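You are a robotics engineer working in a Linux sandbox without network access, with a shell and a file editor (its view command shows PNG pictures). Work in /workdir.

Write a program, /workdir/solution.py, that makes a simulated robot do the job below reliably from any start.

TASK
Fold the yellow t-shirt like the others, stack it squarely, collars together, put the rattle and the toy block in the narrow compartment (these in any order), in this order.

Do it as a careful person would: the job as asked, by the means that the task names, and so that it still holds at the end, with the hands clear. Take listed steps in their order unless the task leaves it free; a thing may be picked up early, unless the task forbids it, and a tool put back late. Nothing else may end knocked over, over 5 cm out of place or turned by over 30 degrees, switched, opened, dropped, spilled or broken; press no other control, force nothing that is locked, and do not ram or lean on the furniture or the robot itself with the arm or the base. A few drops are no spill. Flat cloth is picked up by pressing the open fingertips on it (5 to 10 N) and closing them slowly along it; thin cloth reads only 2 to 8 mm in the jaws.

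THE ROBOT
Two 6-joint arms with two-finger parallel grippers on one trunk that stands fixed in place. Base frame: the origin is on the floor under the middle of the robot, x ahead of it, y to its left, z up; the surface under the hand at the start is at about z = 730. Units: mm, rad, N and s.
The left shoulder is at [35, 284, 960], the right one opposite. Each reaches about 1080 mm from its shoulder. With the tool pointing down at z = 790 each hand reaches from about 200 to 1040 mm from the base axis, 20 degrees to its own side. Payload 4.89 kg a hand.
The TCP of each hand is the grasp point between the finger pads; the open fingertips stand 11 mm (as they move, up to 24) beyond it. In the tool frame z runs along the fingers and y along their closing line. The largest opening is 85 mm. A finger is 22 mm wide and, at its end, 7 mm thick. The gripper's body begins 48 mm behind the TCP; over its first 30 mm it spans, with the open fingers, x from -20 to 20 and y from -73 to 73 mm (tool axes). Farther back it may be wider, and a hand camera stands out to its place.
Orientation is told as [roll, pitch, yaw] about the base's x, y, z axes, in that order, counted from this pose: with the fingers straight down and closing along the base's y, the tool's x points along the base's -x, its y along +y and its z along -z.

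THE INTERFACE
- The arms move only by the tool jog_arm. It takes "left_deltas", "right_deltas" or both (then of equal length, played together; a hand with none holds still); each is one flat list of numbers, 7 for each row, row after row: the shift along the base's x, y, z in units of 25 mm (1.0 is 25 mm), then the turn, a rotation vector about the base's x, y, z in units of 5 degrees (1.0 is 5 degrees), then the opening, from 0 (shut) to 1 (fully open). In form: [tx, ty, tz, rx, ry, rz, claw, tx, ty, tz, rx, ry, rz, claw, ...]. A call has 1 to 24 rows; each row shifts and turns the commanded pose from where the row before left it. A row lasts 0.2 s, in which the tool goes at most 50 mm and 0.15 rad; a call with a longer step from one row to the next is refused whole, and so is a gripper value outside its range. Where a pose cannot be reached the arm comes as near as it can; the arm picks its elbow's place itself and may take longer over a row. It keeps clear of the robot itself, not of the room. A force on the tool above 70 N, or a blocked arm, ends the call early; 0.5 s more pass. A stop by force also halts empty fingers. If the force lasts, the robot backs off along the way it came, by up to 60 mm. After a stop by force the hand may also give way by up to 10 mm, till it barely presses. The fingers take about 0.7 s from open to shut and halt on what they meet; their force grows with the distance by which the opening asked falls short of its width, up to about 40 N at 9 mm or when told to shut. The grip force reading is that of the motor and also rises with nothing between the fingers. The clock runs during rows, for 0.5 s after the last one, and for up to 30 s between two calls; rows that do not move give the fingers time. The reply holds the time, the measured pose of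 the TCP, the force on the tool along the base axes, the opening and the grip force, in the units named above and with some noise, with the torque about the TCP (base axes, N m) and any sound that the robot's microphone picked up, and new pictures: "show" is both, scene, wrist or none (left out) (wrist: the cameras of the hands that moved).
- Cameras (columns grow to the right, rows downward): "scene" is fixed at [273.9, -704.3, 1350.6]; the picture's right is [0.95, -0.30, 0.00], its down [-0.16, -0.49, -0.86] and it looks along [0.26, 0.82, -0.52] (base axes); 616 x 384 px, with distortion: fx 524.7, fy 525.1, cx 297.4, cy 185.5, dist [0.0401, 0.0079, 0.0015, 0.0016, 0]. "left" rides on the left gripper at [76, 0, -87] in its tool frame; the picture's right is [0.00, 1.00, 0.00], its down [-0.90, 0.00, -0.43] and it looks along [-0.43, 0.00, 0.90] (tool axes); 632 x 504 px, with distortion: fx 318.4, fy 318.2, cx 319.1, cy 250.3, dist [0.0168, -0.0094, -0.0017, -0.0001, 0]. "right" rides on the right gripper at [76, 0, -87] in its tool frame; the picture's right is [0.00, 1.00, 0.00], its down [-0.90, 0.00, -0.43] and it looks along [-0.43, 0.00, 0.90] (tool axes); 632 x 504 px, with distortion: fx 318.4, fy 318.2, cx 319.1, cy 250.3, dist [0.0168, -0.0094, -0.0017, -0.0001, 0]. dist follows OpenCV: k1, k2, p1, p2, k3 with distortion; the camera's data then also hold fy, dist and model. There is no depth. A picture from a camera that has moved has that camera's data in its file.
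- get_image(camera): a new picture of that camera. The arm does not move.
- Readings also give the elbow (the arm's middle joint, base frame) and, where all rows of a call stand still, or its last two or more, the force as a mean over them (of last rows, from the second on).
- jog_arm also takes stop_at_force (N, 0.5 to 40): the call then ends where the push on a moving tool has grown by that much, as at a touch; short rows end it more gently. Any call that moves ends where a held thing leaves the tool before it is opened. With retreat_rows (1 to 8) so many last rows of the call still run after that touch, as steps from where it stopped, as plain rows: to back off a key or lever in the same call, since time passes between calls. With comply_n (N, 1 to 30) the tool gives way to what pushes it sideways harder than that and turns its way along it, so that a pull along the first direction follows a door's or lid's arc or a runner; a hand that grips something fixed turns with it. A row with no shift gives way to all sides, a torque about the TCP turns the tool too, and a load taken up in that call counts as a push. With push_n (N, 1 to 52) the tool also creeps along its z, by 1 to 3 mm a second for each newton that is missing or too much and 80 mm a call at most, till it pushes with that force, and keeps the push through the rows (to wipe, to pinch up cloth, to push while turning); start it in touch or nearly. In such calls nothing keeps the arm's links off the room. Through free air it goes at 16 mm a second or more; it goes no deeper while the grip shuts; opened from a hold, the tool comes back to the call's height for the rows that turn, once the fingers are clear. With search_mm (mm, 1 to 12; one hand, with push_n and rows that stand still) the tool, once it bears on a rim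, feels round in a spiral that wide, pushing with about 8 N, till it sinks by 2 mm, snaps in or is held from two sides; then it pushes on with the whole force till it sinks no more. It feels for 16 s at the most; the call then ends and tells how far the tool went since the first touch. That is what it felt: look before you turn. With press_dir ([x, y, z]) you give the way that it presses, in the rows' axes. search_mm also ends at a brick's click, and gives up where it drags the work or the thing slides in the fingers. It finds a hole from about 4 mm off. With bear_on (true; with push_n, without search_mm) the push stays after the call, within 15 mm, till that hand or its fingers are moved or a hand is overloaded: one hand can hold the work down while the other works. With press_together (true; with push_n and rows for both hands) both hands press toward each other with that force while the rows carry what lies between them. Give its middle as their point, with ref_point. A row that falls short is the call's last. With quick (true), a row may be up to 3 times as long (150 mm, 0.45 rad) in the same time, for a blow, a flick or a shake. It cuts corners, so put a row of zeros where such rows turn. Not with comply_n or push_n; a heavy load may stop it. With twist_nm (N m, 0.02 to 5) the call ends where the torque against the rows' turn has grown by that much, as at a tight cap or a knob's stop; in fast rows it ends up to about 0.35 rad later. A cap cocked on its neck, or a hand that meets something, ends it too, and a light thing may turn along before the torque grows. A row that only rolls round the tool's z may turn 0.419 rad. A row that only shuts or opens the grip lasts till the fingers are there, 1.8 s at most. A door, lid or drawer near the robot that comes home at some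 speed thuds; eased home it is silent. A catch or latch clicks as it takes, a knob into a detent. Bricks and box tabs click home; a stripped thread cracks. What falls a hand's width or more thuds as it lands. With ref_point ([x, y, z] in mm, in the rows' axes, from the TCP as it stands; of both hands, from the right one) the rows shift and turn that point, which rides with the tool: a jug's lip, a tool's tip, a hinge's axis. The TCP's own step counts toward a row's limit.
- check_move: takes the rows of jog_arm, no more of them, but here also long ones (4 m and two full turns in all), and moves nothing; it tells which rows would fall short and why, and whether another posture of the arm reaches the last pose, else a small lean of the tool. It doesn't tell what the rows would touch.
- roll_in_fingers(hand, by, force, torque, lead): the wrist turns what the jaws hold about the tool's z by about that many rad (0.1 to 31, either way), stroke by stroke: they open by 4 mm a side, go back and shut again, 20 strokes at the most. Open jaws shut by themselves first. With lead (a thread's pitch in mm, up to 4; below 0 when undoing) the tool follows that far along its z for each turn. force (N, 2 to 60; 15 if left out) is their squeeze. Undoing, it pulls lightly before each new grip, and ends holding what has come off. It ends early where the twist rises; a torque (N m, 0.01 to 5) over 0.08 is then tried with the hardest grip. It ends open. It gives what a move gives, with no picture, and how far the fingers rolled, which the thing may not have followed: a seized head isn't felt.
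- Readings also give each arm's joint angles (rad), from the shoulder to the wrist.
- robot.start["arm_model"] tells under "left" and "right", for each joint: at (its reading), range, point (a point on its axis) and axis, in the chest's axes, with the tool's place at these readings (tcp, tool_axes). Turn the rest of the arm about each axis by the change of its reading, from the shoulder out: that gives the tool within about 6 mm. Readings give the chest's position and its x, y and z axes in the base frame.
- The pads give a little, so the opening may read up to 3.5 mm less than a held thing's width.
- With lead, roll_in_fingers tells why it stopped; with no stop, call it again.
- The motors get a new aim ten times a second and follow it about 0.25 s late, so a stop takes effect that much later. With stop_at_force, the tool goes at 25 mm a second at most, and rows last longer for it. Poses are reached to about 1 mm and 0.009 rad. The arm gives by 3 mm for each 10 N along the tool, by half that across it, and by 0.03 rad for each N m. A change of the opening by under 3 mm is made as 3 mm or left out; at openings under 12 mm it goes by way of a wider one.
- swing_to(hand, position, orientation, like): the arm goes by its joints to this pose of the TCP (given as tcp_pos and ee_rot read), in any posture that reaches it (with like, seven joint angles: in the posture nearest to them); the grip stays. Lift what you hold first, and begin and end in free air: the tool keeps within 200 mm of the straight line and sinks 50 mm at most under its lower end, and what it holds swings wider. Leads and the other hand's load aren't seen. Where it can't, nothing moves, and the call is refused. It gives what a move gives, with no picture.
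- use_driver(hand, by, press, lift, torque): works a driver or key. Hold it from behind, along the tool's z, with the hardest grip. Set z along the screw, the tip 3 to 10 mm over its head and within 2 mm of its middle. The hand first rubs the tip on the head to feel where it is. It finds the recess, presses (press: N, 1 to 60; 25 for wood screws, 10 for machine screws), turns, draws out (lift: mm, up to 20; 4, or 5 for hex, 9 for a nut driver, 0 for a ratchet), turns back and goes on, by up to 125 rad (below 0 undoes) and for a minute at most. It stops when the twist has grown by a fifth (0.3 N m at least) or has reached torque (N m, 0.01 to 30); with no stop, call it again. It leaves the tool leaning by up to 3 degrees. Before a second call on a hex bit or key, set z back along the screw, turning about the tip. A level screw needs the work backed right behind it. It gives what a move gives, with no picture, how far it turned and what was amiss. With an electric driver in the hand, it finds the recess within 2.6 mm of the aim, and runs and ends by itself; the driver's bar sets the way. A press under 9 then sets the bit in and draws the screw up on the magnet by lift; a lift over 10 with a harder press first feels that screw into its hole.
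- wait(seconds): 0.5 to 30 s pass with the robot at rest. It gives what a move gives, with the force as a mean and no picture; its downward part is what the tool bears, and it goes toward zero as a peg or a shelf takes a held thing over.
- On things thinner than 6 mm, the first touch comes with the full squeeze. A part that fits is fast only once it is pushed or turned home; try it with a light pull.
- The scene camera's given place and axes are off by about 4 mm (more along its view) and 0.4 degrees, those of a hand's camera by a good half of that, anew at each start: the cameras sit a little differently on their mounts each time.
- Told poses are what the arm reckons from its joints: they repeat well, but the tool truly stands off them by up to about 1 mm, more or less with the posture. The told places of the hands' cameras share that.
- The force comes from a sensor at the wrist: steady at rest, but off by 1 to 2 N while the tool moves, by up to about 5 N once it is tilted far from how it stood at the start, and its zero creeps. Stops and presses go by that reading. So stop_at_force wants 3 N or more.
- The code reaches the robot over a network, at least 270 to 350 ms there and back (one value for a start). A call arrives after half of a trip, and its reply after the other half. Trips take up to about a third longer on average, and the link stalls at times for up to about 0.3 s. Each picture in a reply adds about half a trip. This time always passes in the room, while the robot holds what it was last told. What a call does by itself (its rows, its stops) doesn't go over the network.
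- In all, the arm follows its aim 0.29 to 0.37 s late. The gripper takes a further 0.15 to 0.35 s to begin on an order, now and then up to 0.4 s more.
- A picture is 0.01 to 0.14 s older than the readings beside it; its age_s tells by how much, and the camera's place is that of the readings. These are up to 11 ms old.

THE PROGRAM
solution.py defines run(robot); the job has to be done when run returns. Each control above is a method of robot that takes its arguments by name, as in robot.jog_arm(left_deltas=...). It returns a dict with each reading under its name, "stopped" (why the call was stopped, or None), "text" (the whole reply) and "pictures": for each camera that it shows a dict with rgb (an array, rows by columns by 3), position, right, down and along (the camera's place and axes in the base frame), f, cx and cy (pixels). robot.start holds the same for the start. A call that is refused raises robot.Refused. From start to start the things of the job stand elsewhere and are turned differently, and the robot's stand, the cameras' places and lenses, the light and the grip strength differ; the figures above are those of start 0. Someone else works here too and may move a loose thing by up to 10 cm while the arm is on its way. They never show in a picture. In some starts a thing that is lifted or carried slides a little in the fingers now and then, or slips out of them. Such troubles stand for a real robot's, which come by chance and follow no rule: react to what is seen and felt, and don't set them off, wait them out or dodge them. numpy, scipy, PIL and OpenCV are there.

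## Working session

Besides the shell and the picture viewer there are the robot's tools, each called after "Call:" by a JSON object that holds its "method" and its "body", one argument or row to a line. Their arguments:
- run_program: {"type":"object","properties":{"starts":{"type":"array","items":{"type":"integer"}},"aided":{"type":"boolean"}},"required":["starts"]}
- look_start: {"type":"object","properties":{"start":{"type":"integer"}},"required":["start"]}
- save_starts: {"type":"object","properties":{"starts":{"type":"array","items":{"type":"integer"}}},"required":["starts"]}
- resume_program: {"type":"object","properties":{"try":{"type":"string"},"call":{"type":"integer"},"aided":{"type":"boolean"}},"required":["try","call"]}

Start 0 reads:
clock: 0.0
left_tcp_pos: [627.3, 179.8, 1050.8]
left_ee_rot: [-0.002, -0.002, 0.0]
left_contact_force: [0.0, 0.0, 0.0]
left_ft_torque: [0.0, 0.0, 0.0]
left_gripper_width: 85.1
left_gripper_force: 0.1
left_joint angles: [0.18, 0.276, 0.0, 1.491, 1.77, 1.569, 0.182]
left_elbow: [172.9, 391.8, 1369.0]
right_tcp_pos: [684.5, -287.4, 1059.0]
right_ee_rot: [0.0, 0.0, -0.002]
right_contact_force: [0.0, 0.0, 0.0]
right_ft_torque: [0.0, 0.0, 0.0]
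right_gripper_width: 85.1
right_gripper_force: 0.0
right_joint angles: [-0.002, 0.328, 0.0, 1.4, 1.728, 1.571, -0.002]
right_elbow: [196.9, -413.2, 1362.0]
chest position: [0.1, 0.1, 960.0]
chest axes: [[1.0, -0.0004, 0.0], [0.0004, 1.0, 0.0], [0.0, 0.0, 1.0]]
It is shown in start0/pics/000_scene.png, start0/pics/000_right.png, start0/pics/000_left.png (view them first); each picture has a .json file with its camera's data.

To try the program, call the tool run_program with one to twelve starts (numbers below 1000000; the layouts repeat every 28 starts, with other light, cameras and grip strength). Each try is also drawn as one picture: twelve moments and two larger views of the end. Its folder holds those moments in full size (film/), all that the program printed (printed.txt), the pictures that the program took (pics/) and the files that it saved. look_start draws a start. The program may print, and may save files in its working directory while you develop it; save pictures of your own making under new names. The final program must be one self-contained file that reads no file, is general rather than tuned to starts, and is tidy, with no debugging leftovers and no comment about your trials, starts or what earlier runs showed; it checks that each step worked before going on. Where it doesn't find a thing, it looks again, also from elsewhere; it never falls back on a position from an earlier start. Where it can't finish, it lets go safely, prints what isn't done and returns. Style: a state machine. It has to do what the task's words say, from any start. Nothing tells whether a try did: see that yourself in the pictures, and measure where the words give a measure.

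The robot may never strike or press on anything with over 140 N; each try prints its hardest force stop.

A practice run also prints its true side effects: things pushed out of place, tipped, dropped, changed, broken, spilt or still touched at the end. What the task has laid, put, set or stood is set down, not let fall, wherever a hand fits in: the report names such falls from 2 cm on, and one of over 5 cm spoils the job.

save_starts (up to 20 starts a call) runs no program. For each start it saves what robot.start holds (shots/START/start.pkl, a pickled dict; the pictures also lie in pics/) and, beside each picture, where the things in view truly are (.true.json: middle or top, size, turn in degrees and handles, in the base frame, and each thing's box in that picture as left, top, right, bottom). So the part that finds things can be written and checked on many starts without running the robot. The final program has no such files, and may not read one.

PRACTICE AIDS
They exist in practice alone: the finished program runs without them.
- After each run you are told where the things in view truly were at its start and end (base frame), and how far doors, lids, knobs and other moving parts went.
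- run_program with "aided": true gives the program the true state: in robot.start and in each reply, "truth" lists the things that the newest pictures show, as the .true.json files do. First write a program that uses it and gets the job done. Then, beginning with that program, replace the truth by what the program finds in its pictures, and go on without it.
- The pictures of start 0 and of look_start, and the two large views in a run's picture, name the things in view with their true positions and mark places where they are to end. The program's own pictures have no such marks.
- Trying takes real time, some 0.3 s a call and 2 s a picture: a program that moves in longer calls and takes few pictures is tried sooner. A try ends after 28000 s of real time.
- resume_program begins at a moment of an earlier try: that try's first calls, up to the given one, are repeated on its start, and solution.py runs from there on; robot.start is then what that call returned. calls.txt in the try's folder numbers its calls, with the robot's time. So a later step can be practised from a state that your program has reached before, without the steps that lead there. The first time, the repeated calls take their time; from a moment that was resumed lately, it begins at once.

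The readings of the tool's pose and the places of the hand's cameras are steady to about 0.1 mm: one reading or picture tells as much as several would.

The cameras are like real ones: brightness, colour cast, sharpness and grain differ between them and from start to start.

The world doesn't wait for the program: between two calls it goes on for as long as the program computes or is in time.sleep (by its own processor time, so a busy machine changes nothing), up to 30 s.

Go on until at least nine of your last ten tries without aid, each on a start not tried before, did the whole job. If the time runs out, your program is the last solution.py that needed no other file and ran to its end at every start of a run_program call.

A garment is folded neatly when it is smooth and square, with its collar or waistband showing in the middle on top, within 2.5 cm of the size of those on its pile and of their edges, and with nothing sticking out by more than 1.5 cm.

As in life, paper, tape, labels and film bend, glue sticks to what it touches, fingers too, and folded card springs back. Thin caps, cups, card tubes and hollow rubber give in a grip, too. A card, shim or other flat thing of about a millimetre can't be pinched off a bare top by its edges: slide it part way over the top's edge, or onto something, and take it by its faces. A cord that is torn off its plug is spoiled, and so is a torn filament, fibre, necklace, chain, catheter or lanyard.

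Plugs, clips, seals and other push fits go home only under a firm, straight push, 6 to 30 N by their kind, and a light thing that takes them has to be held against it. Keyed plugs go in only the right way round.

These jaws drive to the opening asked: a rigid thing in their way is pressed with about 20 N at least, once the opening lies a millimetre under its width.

```bash
cd /workdir; ls -laR . | head -50; cat start0/pics/*.json; nproc; free -g; python3 -V
```

```text
.:
total 16
drwxr-xr-x  4 agent agent 4096 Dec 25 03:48 .
drwxr-xr-x 22 root  root  4096 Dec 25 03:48 ..
drwxr-xr-x  2 agent agent 4096 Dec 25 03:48 pics
drwxr-xr-x  3 agent agent 4096 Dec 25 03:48 start0

./pics:
total 8
drwxr-xr-x 2 agent agent 4096 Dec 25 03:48 .
drwxr-xr-x 4 agent agent 4096 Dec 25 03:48 ..

./start0:
total 12
drwxr-xr-x 3 agent agent 4096 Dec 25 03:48 .
drwxr-xr-x 4 agent agent 4096 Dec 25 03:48 ..
drwxr-xr-x 2 agent agent 4096 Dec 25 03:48 pics

./start0/pics:
total 1028
drwxr-xr-x 2 agent agent   4096 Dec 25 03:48 .
drwxr-xr-x 3 agent agent   4096 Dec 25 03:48 ..
-rw-r--r-- 1 agent agent    273 Jan  1  1970 000_left.json
-rw-r--r-- 1 agent agent 361906 Jan  1  1970 000_left.png
-rw-r--r-- 1 agent agent    275 Jan  1  1970 000_right.json
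-rw-r--r-- 1 agent agent 317276 Jan  1  1970 000_right.png
-rw-r--r-- 1 agent agent    274 Jan  1  1970 000_scene.json
-rw-r--r-- 1 agent agent 346490 Jan  1  1970 000_scene.png
{"position": [551.3, 179.9, 1138.0], "right": [0.0004, 1.0, -0.0011], "down": [0.9016, 0.0001, 0.4327], "along": [0.4327, -0.0012, -0.9016], "f": 318.4, "cx": 319.1, "cy": 250.3, "fy": 318.2, "dist": [0.0168, -0.0094, -0.0017, -0.0001, 0], "model": "radial", "age_s": 0.03}{"position": [608.4, -288.1, 1145.5], "right": [0.0016, 1.0, 0.0005], "down": [0.9027, -0.0017, 0.4302], "along": [0.4302, -0.0002, -0.9027], "f": 318.4, "cx": 319.1, "cy": 250.3, "fy": 318.2, "dist": [0.0168, -0.0094, -0.0017, -0.0001, 0], "model": "radial", "age_s": 0.036}{"position": [273.9, -704.3, 1350.6], "right": [0.9535, -0.3015, 0.0], "down": [-0.1563, -0.4941, -0.8552], "along": [0.2579, 0.8154, -0.5183], "f": 524.7, "cx": 297.4, "cy": 185.5, "fy": 525.1, "dist": [0.0401, 0.0079, 0.0015, 0.0016, 0], "model": "radial", "age_s": 0.026}2
               total        used        free      shared  buff/cache   available
Mem:               3           0           3           0           0           3
Swap:              0           0           0
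Python 3.13.15
```

View /workdir/start0/pics/000_scene.png

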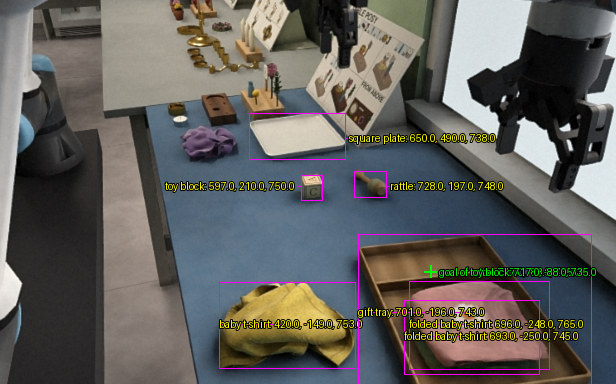

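View /workdir/start0/pics/000_left.png

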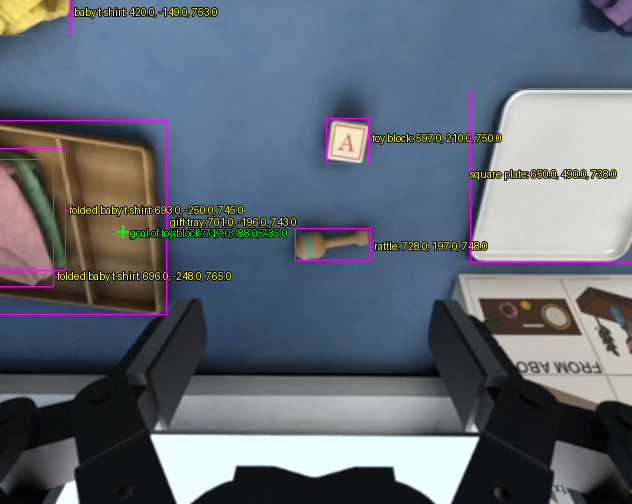

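View /workdir/start0/pics/000_right.png

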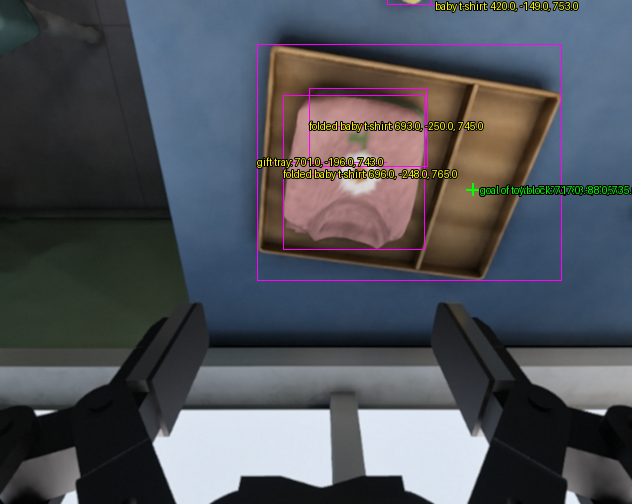

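Call:
{"method": "save_starts", "body": {
  "starts": [0,1,2,3,4,5,6,7,8,9,10,11,12,13,14,15,16,17,18,19]
}}

```text
shots/0: start.pkl, pics/000_scene.true.json, pics/000_right.true.json, pics/000_left.true.json
shots/1: start.pkl, pics/000_scene.true.json, pics/000_right.true.json, pics/000_left.true.json
shots/2: start.pkl, pics/000_scene.true.json, pics/000_right.true.json, pics/000_left.true.json
shots/3: start.pkl, pics/000_scene.true.json, pics/000_right.true.json, pics/000_left.true.json
shots/4: start.pkl, pics/000_scene.true.json, pics/000_right.true.json, pics/000_left.true.json
shots/5: start.pkl, pics/000_scene.true.json, pics/000_right.true.json, pics/000_left.true.json
shots/6: start.pkl, pics/000_scene.true.json, pics/000_right.true.json, pics/000_left.true.json
shots/7: start.pkl, pics/000_scene.true.json, pics/000_right.true.json, pics/000_left.true.json
shots/8: start.pkl, pics/000_scene.true.json, pics/000_right.true.json, pics/000_left.true.json
shots/9: start.pkl, pics/000_scene.true.json, pics/000_right.true.json, pics/000_left.true.json
shots/10: start.pkl, pics/000_scene.true.json, pics/000_right.true.json, pics/000_left.true.json
shots/11: start.pkl, pics/000_scene.true.json, pics/000_right.true.json, pics/000_left.true.json
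shots/12: start.pkl, pics/000_scene.true.json, pics/000_right.true.json, pics/000_left.true.json
shots/13: start.pkl, pics/000_scene.true.json, pics/000_right.true.json, pics/000_left.true.json
shots/14: start.pkl, pics/000_scene.true.json, pics/000_right.true.json, pics/000_left.true.json
shots/15: start.pkl, pics/000_scene.true.json, pics/000_right.true.json, pics/000_left.true.json
shots/16: start.pkl, pics/000_scene.true.json, pics/000_right.true.json, pics/000_left.true.json
shots/17: start.pkl, pics/000_scene.true.json, pics/000_right.true.json, pics/000_left.true.json
shots/18: start.pkl, pics/000_scene.true.json, pics/000_right.true.json, pics/000_left.true.json
shots/19: start.pkl, pics/000_scene.true.json, pics/000_right.true.json, pics/000_left.true.json
```

Call:
{"method": "save_starts", "body": {
  "starts": [20,21,22,23,24,25,26,27,28,29,30,31,56,57]
}}

```text
shots/20: start.pkl, pics/000_scene.true.json, pics/000_right.true.json, pics/000_left.true.json
shots/21: start.pkl, pics/000_scene.true.json, pics/000_right.true.json, pics/000_left.true.json
shots/22: start.pkl, pics/000_scene.true.json, pics/000_right.true.json, pics/000_left.true.json
shots/23: start.pkl, pics/000_scene.true.json, pics/000_right.true.json, pics/000_left.true.json
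shots/24: start.pkl, pics/000_scene.true.json, pics/000_right.true.json, pics/000_left.true.json
shots/25: start.pkl, pics/000_scene.true.json, pics/000_right.true.json, pics/000_left.true.json
shots/26: start.pkl, pics/000_scene.true.json, pics/000_right.true.json, pics/000_left.true.json
shots/27: start.pkl, pics/000_scene.true.json, pics/000_right.true.json, pics/000_left.true.json
shots/28: start.pkl, pics/000_scene.true.json, pics/000_right.true.json, pics/000_left.true.json
shots/29: start.pkl, pics/000_scene.true.json, pics/000_right.true.json, pics/000_left.true.json
shots/30: start.pkl, pics/000_scene.true.json, pics/000_right.true.json, pics/000_left.true.json
shots/31: start.pkl, pics/000_scene.true.json, pics/000_right.true.json, pics/000_left.true.json
shots/56: start.pkl, pics/000_scene.true.json, pics/000_right.true.json, pics/000_left.true.json
shots/57: start.pkl, pics/000_scene.true.json, pics/000_right.true.json, pics/000_left.true.json
```

```bash
cd /workdir; ls shots/0 shots/0/pics; cat shots/0/pics/000_scene.true.json; echo; cat shots/0/pics/000_right.true.json; python3 -c "
import pickle
d=pickle.load(open('shots/0/start.pkl','rb'))
for k,v in d.items():
    if k=='pictures':
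        for c,p in v.items(): print(c,{a:(b.shape if hasattr(b,'shape') else b) for a,b in p.items()})
    else: print(k,':',v)
"; pip list 2>/dev/null; which gcc g++ cc clang
```

```text
shots/0:
pics
start.pkl

shots/0/pics:
000_left.json
000_left.png
000_left.true.json
000_right.json
000_right.png
000_right.true.json
000_scene.json
000_scene.png
000_scene.true.json
{"time_s": 0.0, "things": [{"name": "baby t-shirt", "centre": [420.0, -149.0, 753.0], "corners": [[481.0, -241.0, 738.0], [477.0, -84.0, 732.0], [356.0, -85.0, 738.0], [321.0, -191.0, 733.0]], "top_z": 800.0, "own_corners": [[459.0, -86.0, 765.0], [486.0, -236.0, 732.0], [328.0, -180.0, 731.0], [439.0, -70.0, 757.0]], "lies_open": 0.25, "neck": [454.0, -76.0, 732.0], "box": [219, 282, 355, 368]}, {"name": "rattle", "centre": [728.0, 197.0, 748.0], "size": [36.0, 101.0, 37.0], "yaw": 7.0, "tilt": 9, "foot_top_z": [725.0, 770.0], "box": [354, 171, 386, 197]}, {"name": "narrow compartment", "top": [717.0, -88.0, 735.0], "size": [88.0, 226.0], "yaw": -98.0}, {"name": "toy block", "centre": [597.0, 210.0, 750.0], "size": [40.0, 40.0, 40.0], "yaw": 83.0, "tilt": 0, "foot_top_z": [730.0, 770.0], "box": [301, 175, 322, 200]}, {"name": "folded baby t-shirt", "centre": [696.0, -248.0, 765.0], "size": [163.0, 178.0, 20.0], "yaw": -97.0, "tilt": 0, "foot_top_z": [755.0, 775.0], "box": [409, 281, 549, 369]}, {"name": "folded baby t-shirt", "centre": [693.0, -250.0, 745.0], "size": [163.0, 178.0, 20.0], "yaw": -100.0, "tilt": 0, "foot_top_z": [733.0, 757.0], "box": [404, 300, 539, 374]}, {"name": "gift tray", "centre": [701.0, -196.0, 743.0], "size": [320.0, 240.0, 26.0], "yaw": -98.0, "tilt": 0, "foot_top_z": [730.0, 756.0], "box": [358, 234, 591, 389]}, {"name": "square plate", "centre": [650.0, 490.0, 738.0], "size":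 [210.0, 210.0, 16.0], "yaw": -90.0, "tilt": 0, "foot_top_z": [730.0, 746.0], "box": [249, 113, 345, 159]}]}
{"time_s": 0.0, "things": [{"name": "baby t-shirt", "centre": [420.0, -149.0, 753.0], "corners": [[481.0, -241.0, 738.0], [477.0, -84.0, 732.0], [356.0, -85.0, 738.0], [321.0, -191.0, 733.0]], "top_z": 800.0, "own_corners": [[459.0, -86.0, 765.0], [486.0, -236.0, 732.0], [328.0, -180.0, 731.0], [439.0, -70.0, 757.0]], "lies_open": 0.25, "neck": [454.0, -76.0, 732.0], "box": [387, -10, 431, 4]}, {"name": "rattle", "centre": [728.0, 197.0, 748.0], "size": [36.0, 101.0, 37.0], "yaw": 7.0, "tilt": 9, "foot_top_z": [725.0, 770.0]}, {"name": "narrow compartment", "top": [717.0, -88.0, 735.0], "size": [88.0, 226.0], "yaw": -98.0}, {"name": "toy block", "centre": [597.0, 210.0, 750.0], "size": [40.0, 40.0, 40.0], "yaw": 83.0, "tilt": 0, "foot_top_z": [730.0, 770.0]}, {"name": "folded baby t-shirt", "centre": [696.0, -248.0, 765.0], "size": [163.0, 178.0, 20.0], "yaw": -97.0, "tilt": 0, "foot_top_z": [755.0, 775.0], "box": [283, 95, 424, 249]}, {"name": "folded baby t-shirt", "centre": [693.0, -250.0, 745.0], "size": [163.0, 178.0, 20.0], "yaw": -100.0, "tilt": 0, "foot_top_z": [733.0, 757.0], "box": [309, 88, 427, 166]}, {"name": "gift tray", "centre": [701.0, -196.0, 743.0], "size": [320.0, 240.0, 26.0], "yaw": -98.0, "tilt": 0, "foot_top_z": [730.0, 756.0], "box": [257, 44, 561, 280]}, {"name": "square plate", "centre": [650.0, 490.0, 738.0], "size": [210.0, 210.0, 16.0], "yaw": -90.0, "tilt": 0, "foot_top_z": [730.0, 746.0]}]}stopped : None
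text : clock: 0.0
left_tcp_pos: [627.3, 179.8, 1050.8]
left_ee_rot: [-0.002, -0.002, 0.0]
left_contact_force: [0.0, 0.0, 0.0]
left_ft_torque: [0.0, 0.0, 0.0]
left_gripper_width: 85.1
left_gripper_force: 0.1
left_joint angles: [0.18, 0.276, 0.0, 1.491, 1.77, 1.569, 0.182]
left_elbow: [172.9, 391.8, 1369.0]
right_tcp_pos: [684.5, -287.4, 1059.0]
right_ee_rot: [0.0, 0.0, -0.002]
right_contact_force: [0.0, 0.0, 0.0]
right_ft_torque: [0.0, 0.0, 0.0]
right_gripper_width: 85.1
right_gripper_force: 0.0
right_joint angles: [-0.002, 0.328, 0.0, 1.4, 1.728, 1.571, -0.002]
right_elbow: [196.9, -413.2, 1362.0]
chest position: [0.1, 0.1, 960.0]
chest axes: [[1.0, -0.0004, 0.0], [0.0004, 1.0, 0.0], [0.0, 0.0, 1.0]]
clock : 0.0
left_tcp_pos : [627.3, 179.8, 1050.8]
left_ee_rot : [-0.002, -0.002, 0.0]
left_contact_force : [0.0, 0.0, 0.0]
left_ft_torque : [0.0, 0.0, 0.0]
left_gripper_width : 85.1
left_gripper_force : 0.1
left_joint angles : [0.18, 0.276, 0.0, 1.491, 1.77, 1.569, 0.182]
left_elbow : [172.9, 391.8, 1369.0]
right_tcp_pos : [684.5, -287.4, 1059.0]
right_ee_rot : [0.0, 0.0, -0.002]
right_contact_force : [0.0, 0.0, 0.0]
right_ft_torque : [0.0, 0.0, 0.0]
right_gripper_width : 85.1
right_gripper_force : 0.0
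right_joint angles : [-0.002, 0.328, 0.0, 1.4, 1.728, 1.571, -0.002]
right_elbow : [196.9, -413.2, 1362.0]
chest position : [0.1, 0.1, 960.0]
chest axes : [[1.0, -0.0004, 0.0], [0.0004, 1.0, 0.0], [0.0, 0.0, 1.0]]
scene {'position': (3,), 'right': (3,), 'down': (3,), 'along': (3,), 'f': 524.7, 'cx': 297.4, 'cy': 185.5, 'fy': 525.1, 'dist': (5,), 'model': 'radial', 'age_s': 0.026, 'rgb': (384, 616, 3)}
right {'position': (3,), 'right': (3,), 'down': (3,), 'along': (3,), 'f': 318.4, 'cx': 319.1, 'cy': 250.3, 'fy': 318.2, 'dist': (5,), 'model': 'radial', 'age_s': 0.036, 'rgb': (504, 632, 3)}
left {'position': (3,), 'right': (3,), 'down': (3,), 'along': (3,), 'f': 318.4, 'cx': 319.1, 'cy': 250.3, 'fy': 318.2, 'dist': (5,), 'model': 'radial', 'age_s': 0.03, 'rgb': (504, 632, 3)}
arm_model : {'left': {'at': [0.18047, 0.27629, 0.0, 1.49016, 1.76907, 1.56957, 0.18099], 'range': [[-2.96706, 2.96706], [-1.65806, 1.95477], [0.0, 0.0], [0.03491, 2.86234], [-1.15192, 4.76475], [-2.96706, 2.96706], [-3.05433, 3.05433]], 'point': [[60.0, 420.0, 0.0], [35.2, 284.2, 0.0], [35.2, 284.2, 0.0], [172.8, 392.3, 408.9], [551.1, 323.3, 332.6], [528.3, 198.4, 332.6], [626.9, 180.3, 232.9]], 'axis': [[0.0, 0.0, -1.0], [0.1794, 0.9838, 0.0], [0.0, 0.0, 0.0], [0.1794, 0.9838, 0.0], [-0.1794, -0.9838, 0.0], [0.9838, -0.1794, 0.0026], [-0.0023, 0.0016, 1.0]], 'slides': [False, False, False, False, False, False, False], 'tcp': [627.2, 180.0, 90.8], 'tool_axes': [[-1.0, -0.0006, -0.0023], [-0.0006, 1.0, -0.0016], [0.0023, -0.0016, -1.0]]}, 'right': {'at': [-0.00227, 0.32812, 0.0, 1.39958, 1.72788, 1.57062, -0.00157], 'range': [[-2.96706, 2.96706], [-1.65806, 1.95477], [0.0, 0.0], [0.03491, 2.86234], [-1.15192, 4.76475], [-2.96706, 2.96706], [-3.05433, 3.05433]], 'point': [[60.0, -420.0, 0.0], [60.3, -282.0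, 0.0], [60.3, -282.0, 0.0], [197.0, -413.3, 402.3], [584.2, -414.2, 341.0], [584.5, -287.2, 341.0], [684.5, -287.4, 241.0]], 'axis': [[0.0, 0.0, 1.0], [0.0022, 1.0, 0.0], [0.0, 0.0, 0.0], [0.0022, 1.0, 0.0], [-0.0022, -1.0, 0.0], [-1.0, 0.0022, -0.0002], [0.0002, 0.0001, -1.0]], 'slides': [False, False, False, False, False, False, False], 'tcp': [684.5, -287.3, 99.0], 'tool_axes': [[-1.0, 0.0005, -0.0002], [0.0005, 1.0, 0.0001], [0.0002, 0.0001, -1.0]]}}which: no gcc in (/usr/local/sbin:/usr/local/bin:/usr/sbin:/usr/bin:/sbin:/bin)
which: no g++ in (/usr/local/sbin:/usr/local/bin:/usr/sbin:/usr/bin:/sbin:/bin)
which: no cc in (/usr/local/sbin:/usr/local/bin:/usr/sbin:/usr/bin:/sbin:/bin)
which: no clang in (/usr/local/sbin:/usr/local/bin:/usr/sbin:/usr/bin:/sbin:/bin)
```

```bash
cd /workdir; mkdir -p tools tmp; python3 -c "
import sys,pkgutil
print(sorted(m.name for m in pkgutil.iter_modules() if 'site-packages' in str(getattr(m.module_finder,'path',''))))
import numpy,scipy,cv2;print(numpy.__version__,scipy.__version__,cv2.__version__)"
cat > tools/mont.py <<'E'
import pickle,cv2,numpy as np,sys
for k,(a,b) in enumerate([(0,12),(12,24),(24,32)]):
    ims=[]
    for s in range(a,b):
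        d=pickle.load(open(f'shots/{s}/start.pkl','rb'))
        im=d['pictures']['scene']['rgb'][:,:,::-1].copy()
        cv2.putText(im,str(s),(5,25),0,0.9,(0,0,255),2)
        ims.append(im)
    while len(ims)%3: ims.append(ims[0]*0)
    cv2.imwrite(f'tmp/m{k}.png',np.vstack([np.hstack(ims[i:i+3]) for i in range(0,len(ims),3)]))
E
python3 tools/mont.py
python3 - <<'E'
import json,pickle
for s in list(range(32))+[56,57]:
    T={}
    for c in ['scene','left','right']:
        for t in json.load(open(f'shots/{s}/pics/000_{c}.true.json'))['things']:
            T.setdefault(t['name'],[])
            t.pop('box',None)
            if t not in T[t['name']]: T[t['name']].append(t)
    d=pickle.load(open(f'shots/{s}/start.pkl','rb'))
    print(s,'L',d['left_tcp_pos'],'R',d['right_tcp_pos'],'cam',d['pictures']['scene']['position'],d['pictures']['scene']['along'])
    for n,l in T.items():
        for t in l:
            if n=='baby t-shirt': print('   ',n,t['centre'],t['lies_open'],t['top_z'])
            else: print('   ',n,t.get('centre',t.get('top')),t['size'],t['yaw'])
E
```

```text
['OpenGL', 'PIL', 'absl', 'etils', 'fsspec', 'glfw', 'importlib_resources', 'mujoco', 'numpy', 'scipy', 'typing_extensions', 'zipp']
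2.3.5 1.16.1 4.12.0
0 L [627.3, 179.8, 1050.8] R [684.5, -287.4, 1059.0] cam [ 273.9 -704.3 1350.6] [ 0.2579  0.8154 -0.5183]
    baby t-shirt [420.0, -149.0, 753.0] 0.25 800.0
    rattle [728.0, 197.0, 748.0] [36.0, 101.0, 37.0] 7.0
    narrow compartment [717.0, -88.0, 735.0] [88.0, 226.0] -98.0
    toy block [597.0, 210.0, 750.0] [40.0, 40.0, 40.0] 83.0
    folded baby t-shirt [696.0, -248.0, 765.0] [163.0, 178.0, 20.0] -97.0
    folded baby t-shirt [693.0, -250.0, 745.0] [163.0, 178.0, 20.0] -100.0
    gift tray [701.0, -196.0, 743.0] [320.0, 240.0, 26.0] -98.0
    square plate [650.0, 490.0, 738.0] [210.0, 210.0, 16.0] -90.0
1 L [386.7, 615.4, 1035.3] R [550.9, -223.3, 993.8] cam [ 975.4 -593.5 1479. ] [-0.3265  0.735  -0.5943]
    baby t-shirt [628.0, -180.0, 753.0] 0.25 800.0
    rattle [1045.0, 66.0, 748.0] [36.0, 101.0, 37.0] -5.0
    narrow compartment [864.0, 0.0, 735.0] [88.0, 226.0] -89.0
    toy block [849.0, 222.0, 750.0] [40.0, 40.0, 40.0] 108.0Traceback (most recent call last):
  File "<stdin>", line 14, in <module>
KeyError: 'size'
```

View /workdir/tmp/m0.png

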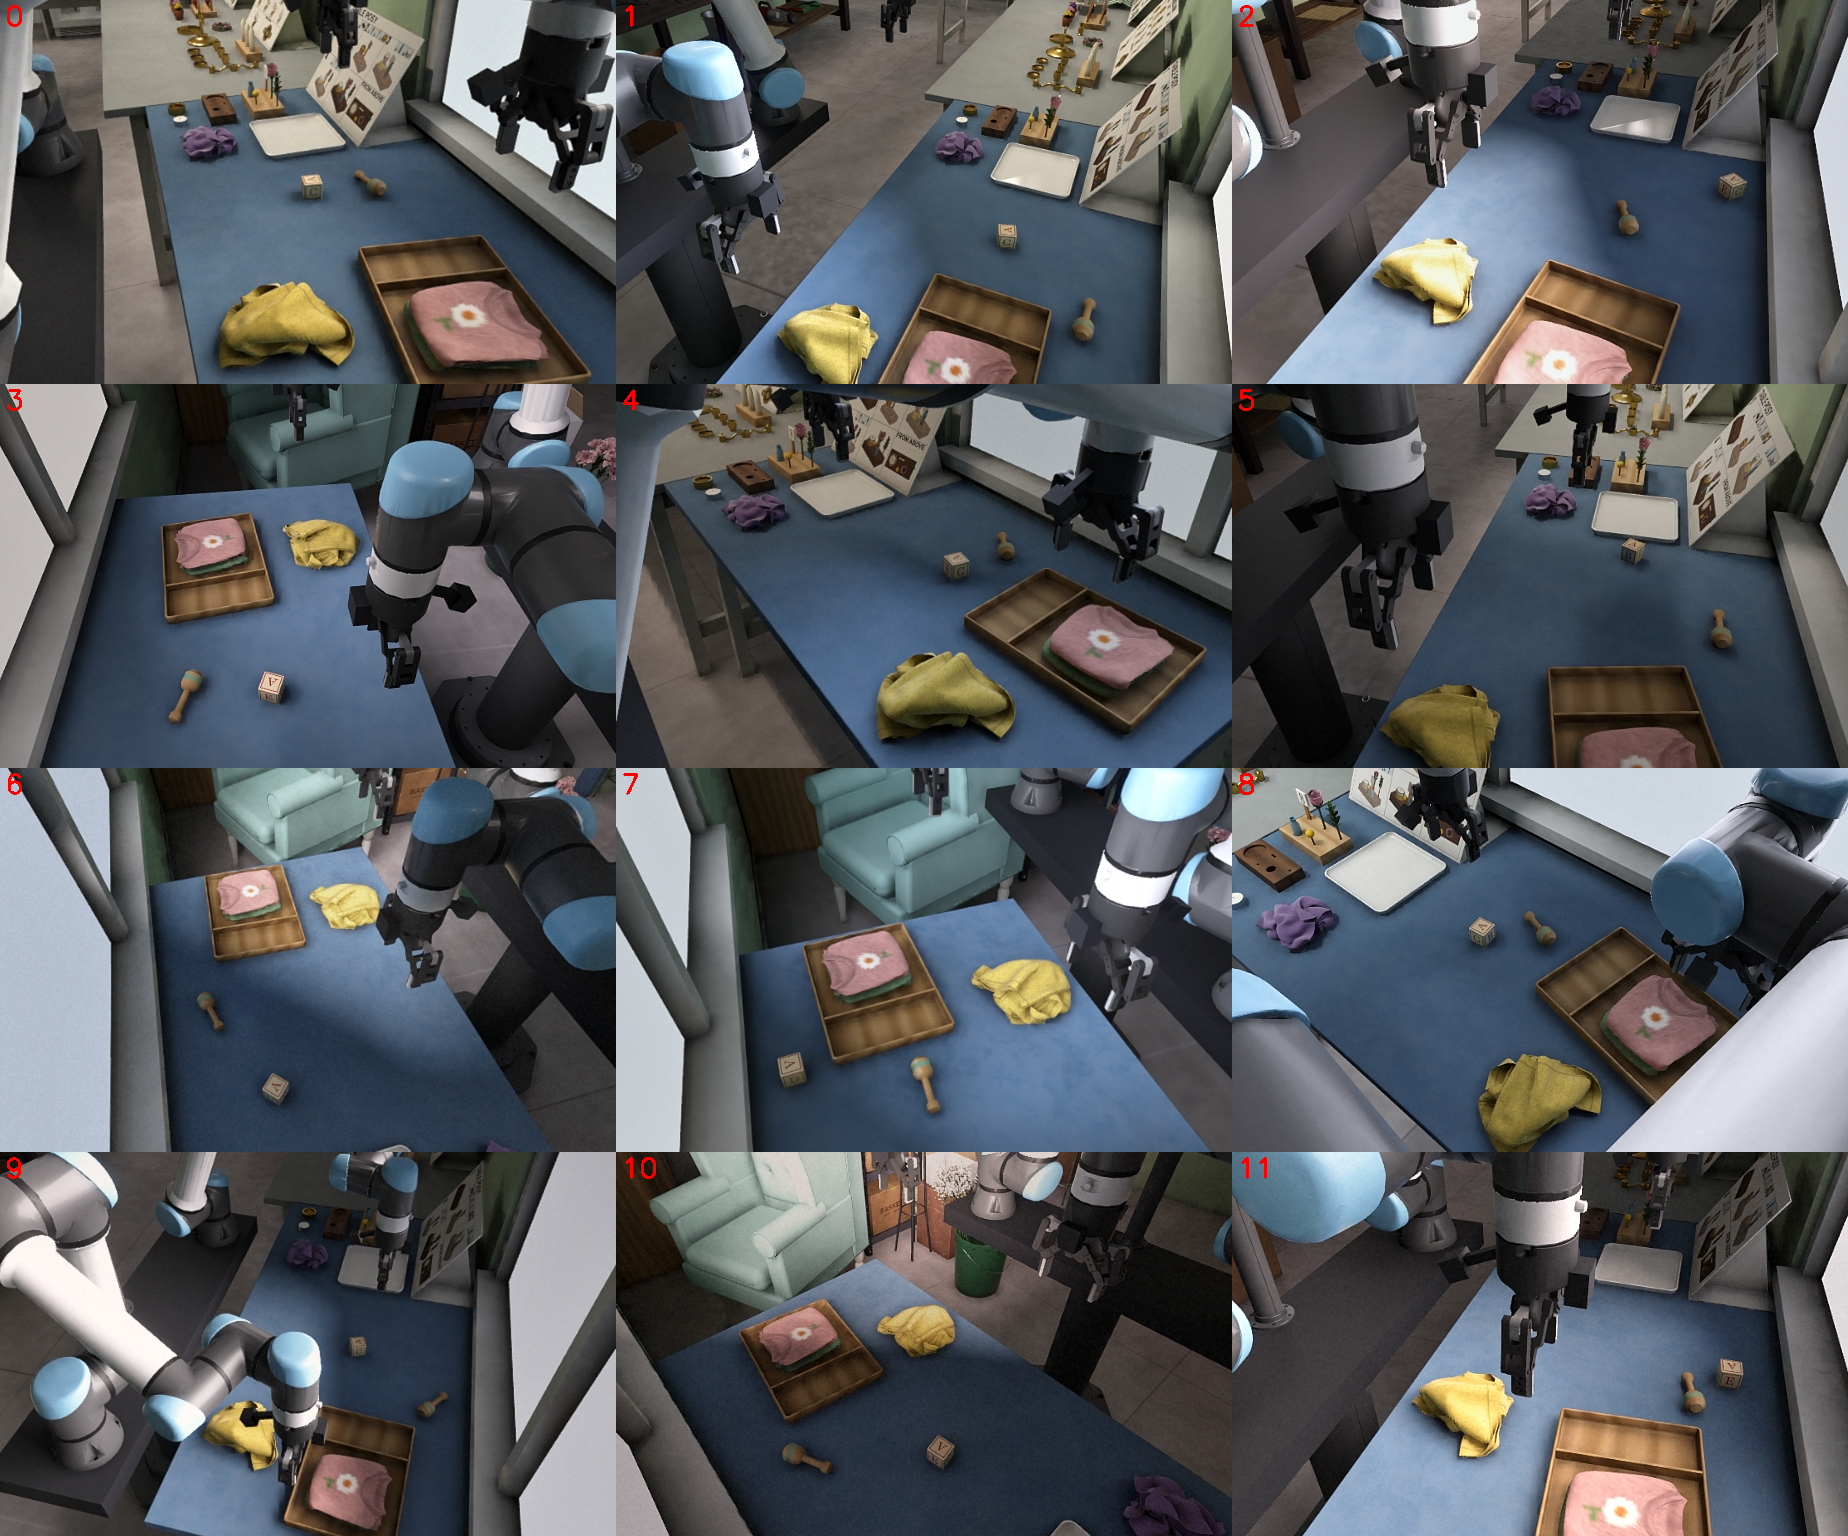

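```bash
cd /workdir; python3 - <<'E'
import json,pickle,numpy as np
for s in list(range(32))+[56,57]:
    T={}
    for c in ['scene','left','right']:
        for t in json.load(open(f'shots/{s}/pics/000_{c}.true.json'))['things']:
            T.setdefault(t['name'],[])
            t.pop('box',None)
            if t not in T[t['name']]: T[t['name']].append(t)
    d=pickle.load(open(f'shots/{s}/start.pkl','rb'))
    f=lambda v:' '.join('%d'%x for x in v)
    o='%d L %s R %s|'%(s,f(d['left_tcp_pos']),f(d['right_tcp_pos']))
    for n in ['baby t-shirt','gift tray','folded baby t-shirt','rattle','toy block','square plate']:
        for t in T.get(n,[])[:2]:
            if n=='baby t-shirt':
                c=np.array(t['centre']);k=np.array(t['neck'])-c
                o+=' shirt %s neck r%d a%d|'%(f(t['centre']),np.hypot(k[0],k[1]),np.degrees(np.arctan2(k[1],k[0])))
            else: o+=' %s %s y%s|'%(n[:4],f(t.get('centre',t.get('top'))[:2]),t.get('yaw'))
    print(o)
    ex=set(T)-{'baby t-shirt','gift tray','folded baby t-shirt','rattle','toy block','square plate','narrow compartment'}
    if ex: print('    ',[(n,T[n][0].get('centre')) for n in ex])
E
```

```text
0 L 627 179 1050 R 684 -287 1059| shirt 420 -149 753 neck r80 a65| gift 701 -196 y-98.0| fold 696 -248 y-97.0| fold 693 -250 y-100.0| ratt 728 197 y7.0| toy  597 210 y83.0| squa 650 490 y-90.0|
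1 L 386 615 1035 R 550 -223 993| shirt 628 -180 753 neck r80 a51| gift 865 -110 y-89.0| fold 869 -162 y-88.0| fold 865 -159 y-91.0| ratt 1045 66 y-5.0| toy  849 222 y108.0|
     [('napkin', [613.0, 548.0, 748.0]), ('walnut block', [685.0, 758.0, 745.0]), ('tealight holder', [570.0, 800.0, 741.0])]
2 L 623 256 1054 R 540 -316 1072| shirt 414 -217 753 neck r80 a61| gift 700 -299 y-97.0| fold 696 -350 y-96.0| fold 693 -352 y-99.0| ratt 708 54 y21.0| toy  902 224 y135.0| squa 650 490 y-90.0|
     [('boxwood sprig', [643.0, 641.0, 798.0]), ('napkin', [413.0, 498.0, 748.0])]
3 L 579 238 994 R 622 -379 1005| shirt 574 -260 753 neck r80 a51| gift 845 -225 y-83.0| fold 854 -276 y-82.0| fold 851 -269 y-85.0| ratt 896 131 y-24.0| toy  733 136 y-23.0| squa 800 440 y-90.0|
     [('boxwood sprig', [793.0, 591.0, 798.0]), ('napkin', [563.0, 448.0, 748.0])]
4 L 579 289 989 R 678 -221 983| shirt 518 -124 753 neck r79 a47| gift 799 -155 y-84.0| fold 807 -206 y-83.0| fold 805 -199 y-86.0| ratt 905 137 y-39.0| toy  760 128 y79.0| squa 750 590 y-90.0|
     [('napkin', [513.0, 598.0, 748.0])]
5 L 684 163 985 R 575 -374 1073| shirt 553 -290 753 neck r81 a51| gift 837 -263 y-76.0| fold 852 -312 y-74.0| fold 849 -304 y-77.0| ratt 981 45 y-3.0| toy  802 258 y-26.0| squa 800 440 y-90.0|
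     [('napkin', [563.0, 448.0, 748.0])]
6 L 618 172 1030 R 508 -234 1055| shirt 532 -231 753 neck r80 a55| gift 797 -293 y-93.0| fold 797 -345 y-92.0| fold 794 -344 y-95.0| ratt 958 7 y14.0| toy  858 224 y-136.0|
     [('napkin', [513.0, 498.0, 748.0])]
7 L 462 423 1010 R 560 5 1088| shirt 408 216 753 neck r81 a60| gift 709 107 y-88.0| fold 713 56 y-87.0| fold 710 59 y-90.0| ratt 677 362 y-4.0| toy  895 265 y92.0|
8 L 663 141 993 R 637 -346 1039| shirt 479 -191 753 neck r81 a61| gift 745 -225 y-101.0| fold 738 -276 y-100.0| fold 734 -280 y-102.0| ratt 785 45 y-22.0| toy  695 125 y6.0| squa 700 440 y-90.0|
     [('napkin', [463.0, 448.0, 748.0])]
9 L 649 97 996 R 558 -460 991| shirt 378 -275 753 neck r80 a62| gift 662 -323 y-93.0| fold 662 -375 y-92.0| fold 658 -374 y-94.0| ratt 829 -79 y-35.0| toy  607 67 y112.0| squa 600 440 y-90.0|
10 L 583 138 1060 R 548 -350 1039| shirt 616 -183 753 neck r80 a48| fold 873 -356 y-96.0| fold 869 -359 y-99.0| ratt 1030 -59 y26.0| toy  828 105 y-79.0|
     [('napkin', [613.0, 448.0, 748.0])]
11 L 635 280 1001 R 554 -276 1060| shirt 368 -73 753 neck r80 a48| gift 671 -185 y-84.0| fold 678 -235 y-83.0| fold 676 -229 y-86.0| ratt 755 85 y11.0| toy  822 150 y-177.0| squa 600 540 y-90.0|
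     [('boxwood sprig', [593.0, 690.0, 798.0]), ('leaflet', [829.0, 640.0, 863.0])]
12 L 703 236 1000 R 561 -214 1059| shirt 471 -170 753 neck r80 a43| gift 718 -157 y-82.0| fold 728 -208 y-81.0| fold 726 -200 y-83.0| ratt 848 109 y-1.0| toy  719 156 y-99.0| squa 700 540 y-90.0|
13 L 541 149 1074 R 510 -363 1037| shirt 581 -261 753 neck r80 a60| fold 847 -321 y-90.0| fold 844 -319 y-93.0| ratt 982 3 y22.0| toy  830 96 y-25.0|
     [('napkin', [563.0, 448.0, 748.0])]
14 L 566 234 1010 R 587 -301 999| shirt 364 -167 753 neck r80 a51| gift 641 -152 y-79.0| fold 653 -202 y-78.0| fold 650 -194 y-81.0| ratt 714 125 y14.0| toy  658 235 y20.0| squa 600 540 y-90.0|
15 L 531 181 1018 R 523 -201 1090| shirt 402 -219 753 neck r80 a50| gift 660 -188 y-87.0| fold 666 -239 y-86.0| fold 664 -234 y-88.0| ratt 671 202 y-47.0| toy  712 76 y113.0| squa 650 490 y-90.0|
     [('napkin', [413.0, 498.0, 748.0])]
16 L 522 347 1018 R 706 -209 983| shirt 323 -119 753 neck r80 a49| gift 606 -128 y-98.0| fold 601 -180 y-97.0| fold 598 -182 y-99.0| ratt 626 160 y-4.0| toy  581 311 y-66.0| squa 550 590 y-90.0|
     [('napkin', [313.0, 598.0, 748.0])]
17 L 528 336 1046 R 552 -93 1056| shirt 316 -68 753 neck r80 a55| gift 608 -123 y-111.0| fold 593 -172 y-109.0| fold 590 -174 y-112.0| ratt 690 245 y-8.0| toy  679 383 y26.0| squa 550 590 y-90.0|
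18 L 530 180 1031 R 572 -295 1019| shirt 491 -214 753 neck r80 a53| gift 742 -300 y-94.0| fold 741 -351 y-92.0| fold 738 -351 y-95.0| ratt 861 56 y16.0| toy  836 171 y3.0| squa 700 440 y-90.0|
     [('napkin', [463.0, 448.0, 748.0])]
19 L 683 257 1001 R 671 -416 1043| shirt 620 -177 753 neck r80 a37| gift 914 -305 y-79.0| fold 926 -356 y-78.0| fold 923 -347 y-81.0| ratt 866 22 y0.0| toy  1073 182 y163.0| squa 850 440 y-90.0|
     [('billy button flower', [789.0, 623.0, 769.0]), ('boxwood sprig', [843.0, 591.0, 798.0]), ('napkin', [613.0, 448.0, 748.0])]
20 L 538 157 1007 R 650 -403 1083| shirt 313 -121 753 neck r80 a65| gift 549 -210 y-89.0| fold 553 -261 y-88.0| fold 549 -258 y-90.0| ratt 703 19 y0.0| toy  807 0 y165.0| squa 550 490 y-90.0|
21 L 617 140 1086 R 683 -384 1016| shirt 516 -337 753 neck r81 a55| gift 783 -322 y-77.0| fold 797 -372 y-76.0| fold 794 -364 y-78.0| ratt 804 62 y-26.0| toy  940 146 y131.0|
     [('napkin', [513.0, 398.0, 748.0])]
22 L 538 155 1061 R 670 -319 1076| shirt 340 -156 753 neck r80 a54| gift 554 -166 y-92.0| fold 555 -217 y-91.0| fold 551 -216 y-93.0| ratt 573 106 y-14.0| toy  803 82 y-178.0|
23 L 643 294 1019 R 649 -162 1029| shirt 526 -37 753 neck r81 a59| gift 823 -121 y-92.0| fold 824 -172 y-91.0| fold 820 -171 y-93.0| ratt 912 212 y27.0| toy  824 414 y41.0| squa 750 590 y-90.0|
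     [('napkin', [513.0, 598.0, 748.0])]
24 L 539 154 1015 R 605 -321 1046| shirt 405 -134 753 neck r80 a50| gift 662 -187 y-88.0| fold 666 -238 y-87.0| fold 663 -234 y-90.0| ratt 908 -42 y-11.0| toy  914 67 y15.0|
25 L 673 380 992 R 534 -170 1060| shirt 508 -112 753 neck r80 a61| gift 783 -100 y-88.0| fold 788 -151 y-87.0| fold 785 -147 y-89.0| ratt 891 237 y-4.0| toy  791 188 y-10.0| squa 750 590 y-90.0|
     [('billy button flower', [690.0, 773.0, 769.0]), ('boxwood sprig', [743.0, 740.0, 798.0]), ('napkin', [513.0, 598.0, 748.0])]
26 L 629 399 1092 R 649 -215 1066| shirt 493 -113 753 neck r80 a56| gift 824 -159 y-79.0| fold 836 -209 y-78.0| fold 834 -201 y-80.0| ratt 820 316 y-6.0| toy  974 223 y80.0| squa 750 590 y-90.0|
     [('boxwood sprig', [743.0, 740.0, 798.0]), ('napkin', [513.0, 598.0, 748.0])]
27 L 408 502 1084 R 559 28 1024| shirt 411 226 753 neck r80 a50| gift 696 213 y-104.0| fold 687 162 y-103.0| fold 683 158 y-105.0| ratt 708 533 y-30.0| toy  807 583 y111.0|
28 L 614 243 1050 R 620 -249 1025| shirt 420 -149 753 neck r80 a65| gift 701 -196 y-98.0| fold 696 -248 y-97.0| fold 693 -250 y-100.0| ratt 728 197 y7.0| toy  597 210 y83.0| squa 650 490 y-90.0|
     [('napkin', [413.0, 498.0, 748.0])]
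29 L 583 196 1088 R 533 -172 1031| shirt 628 -180 753 neck r80 a51| gift 865 -110 y-89.0| fold 869 -162 y-88.0| fold 865 -159 y-91.0| ratt 1045 66 y-5.0| toy  849 222 y108.0|
30 L 652 253 1035 R 533 -284 998| shirt 414 -218 753 neck r80 a61| gift 700 -299 y-97.0| fold 696 -351 y-96.0| fold 693 -353 y-99.0| ratt 708 53 y21.0| toy  902 223 y135.0| squa 650 490 y-90.0|
     [('boxwood sprig', [643.0, 640.0, 798.0]), ('napkin', [413.0, 498.0, 748.0])]
31 L 617 213 997 R 611 -362 1060| shirt 574 -260 753 neck r80 a51| gift 845 -225 y-83.0| fold 854 -276 y-82.0| fold 851 -269 y-85.0| ratt 896 130 y-24.0| toy  733 136 y-23.0| squa 800 440 y-90.0|
     [('boxwood sprig', [793.0, 590.0, 798.0]), ('napkin', [563.0, 448.0, 748.0])]
56 L 518 214 1084 R 676 -375 999| shirt 420 -149 753 neck r80 a65| gift 701 -196 y-98.0| fold 696 -247 y-97.0| fold 693 -250 y-100.0| ratt 728 197 y7.0| toy  597 210 y83.0|
57 L 383 615 989 R 525 -197 994| shirt 628 -180 753 neck r80 a51| gift 865 -110 y-89.0| fold 869 -162 y-88.0| fold 865 -159 y-91.0| ratt 1045 66 y-5.0| toy  849 222 y108.0|
     [('napkin', [613.0, 548.0, 748.0]), ('walnut block', [685.0, 758.0, 745.0]), ('tealight holder', [570.0, 800.0, 741.0])]
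```

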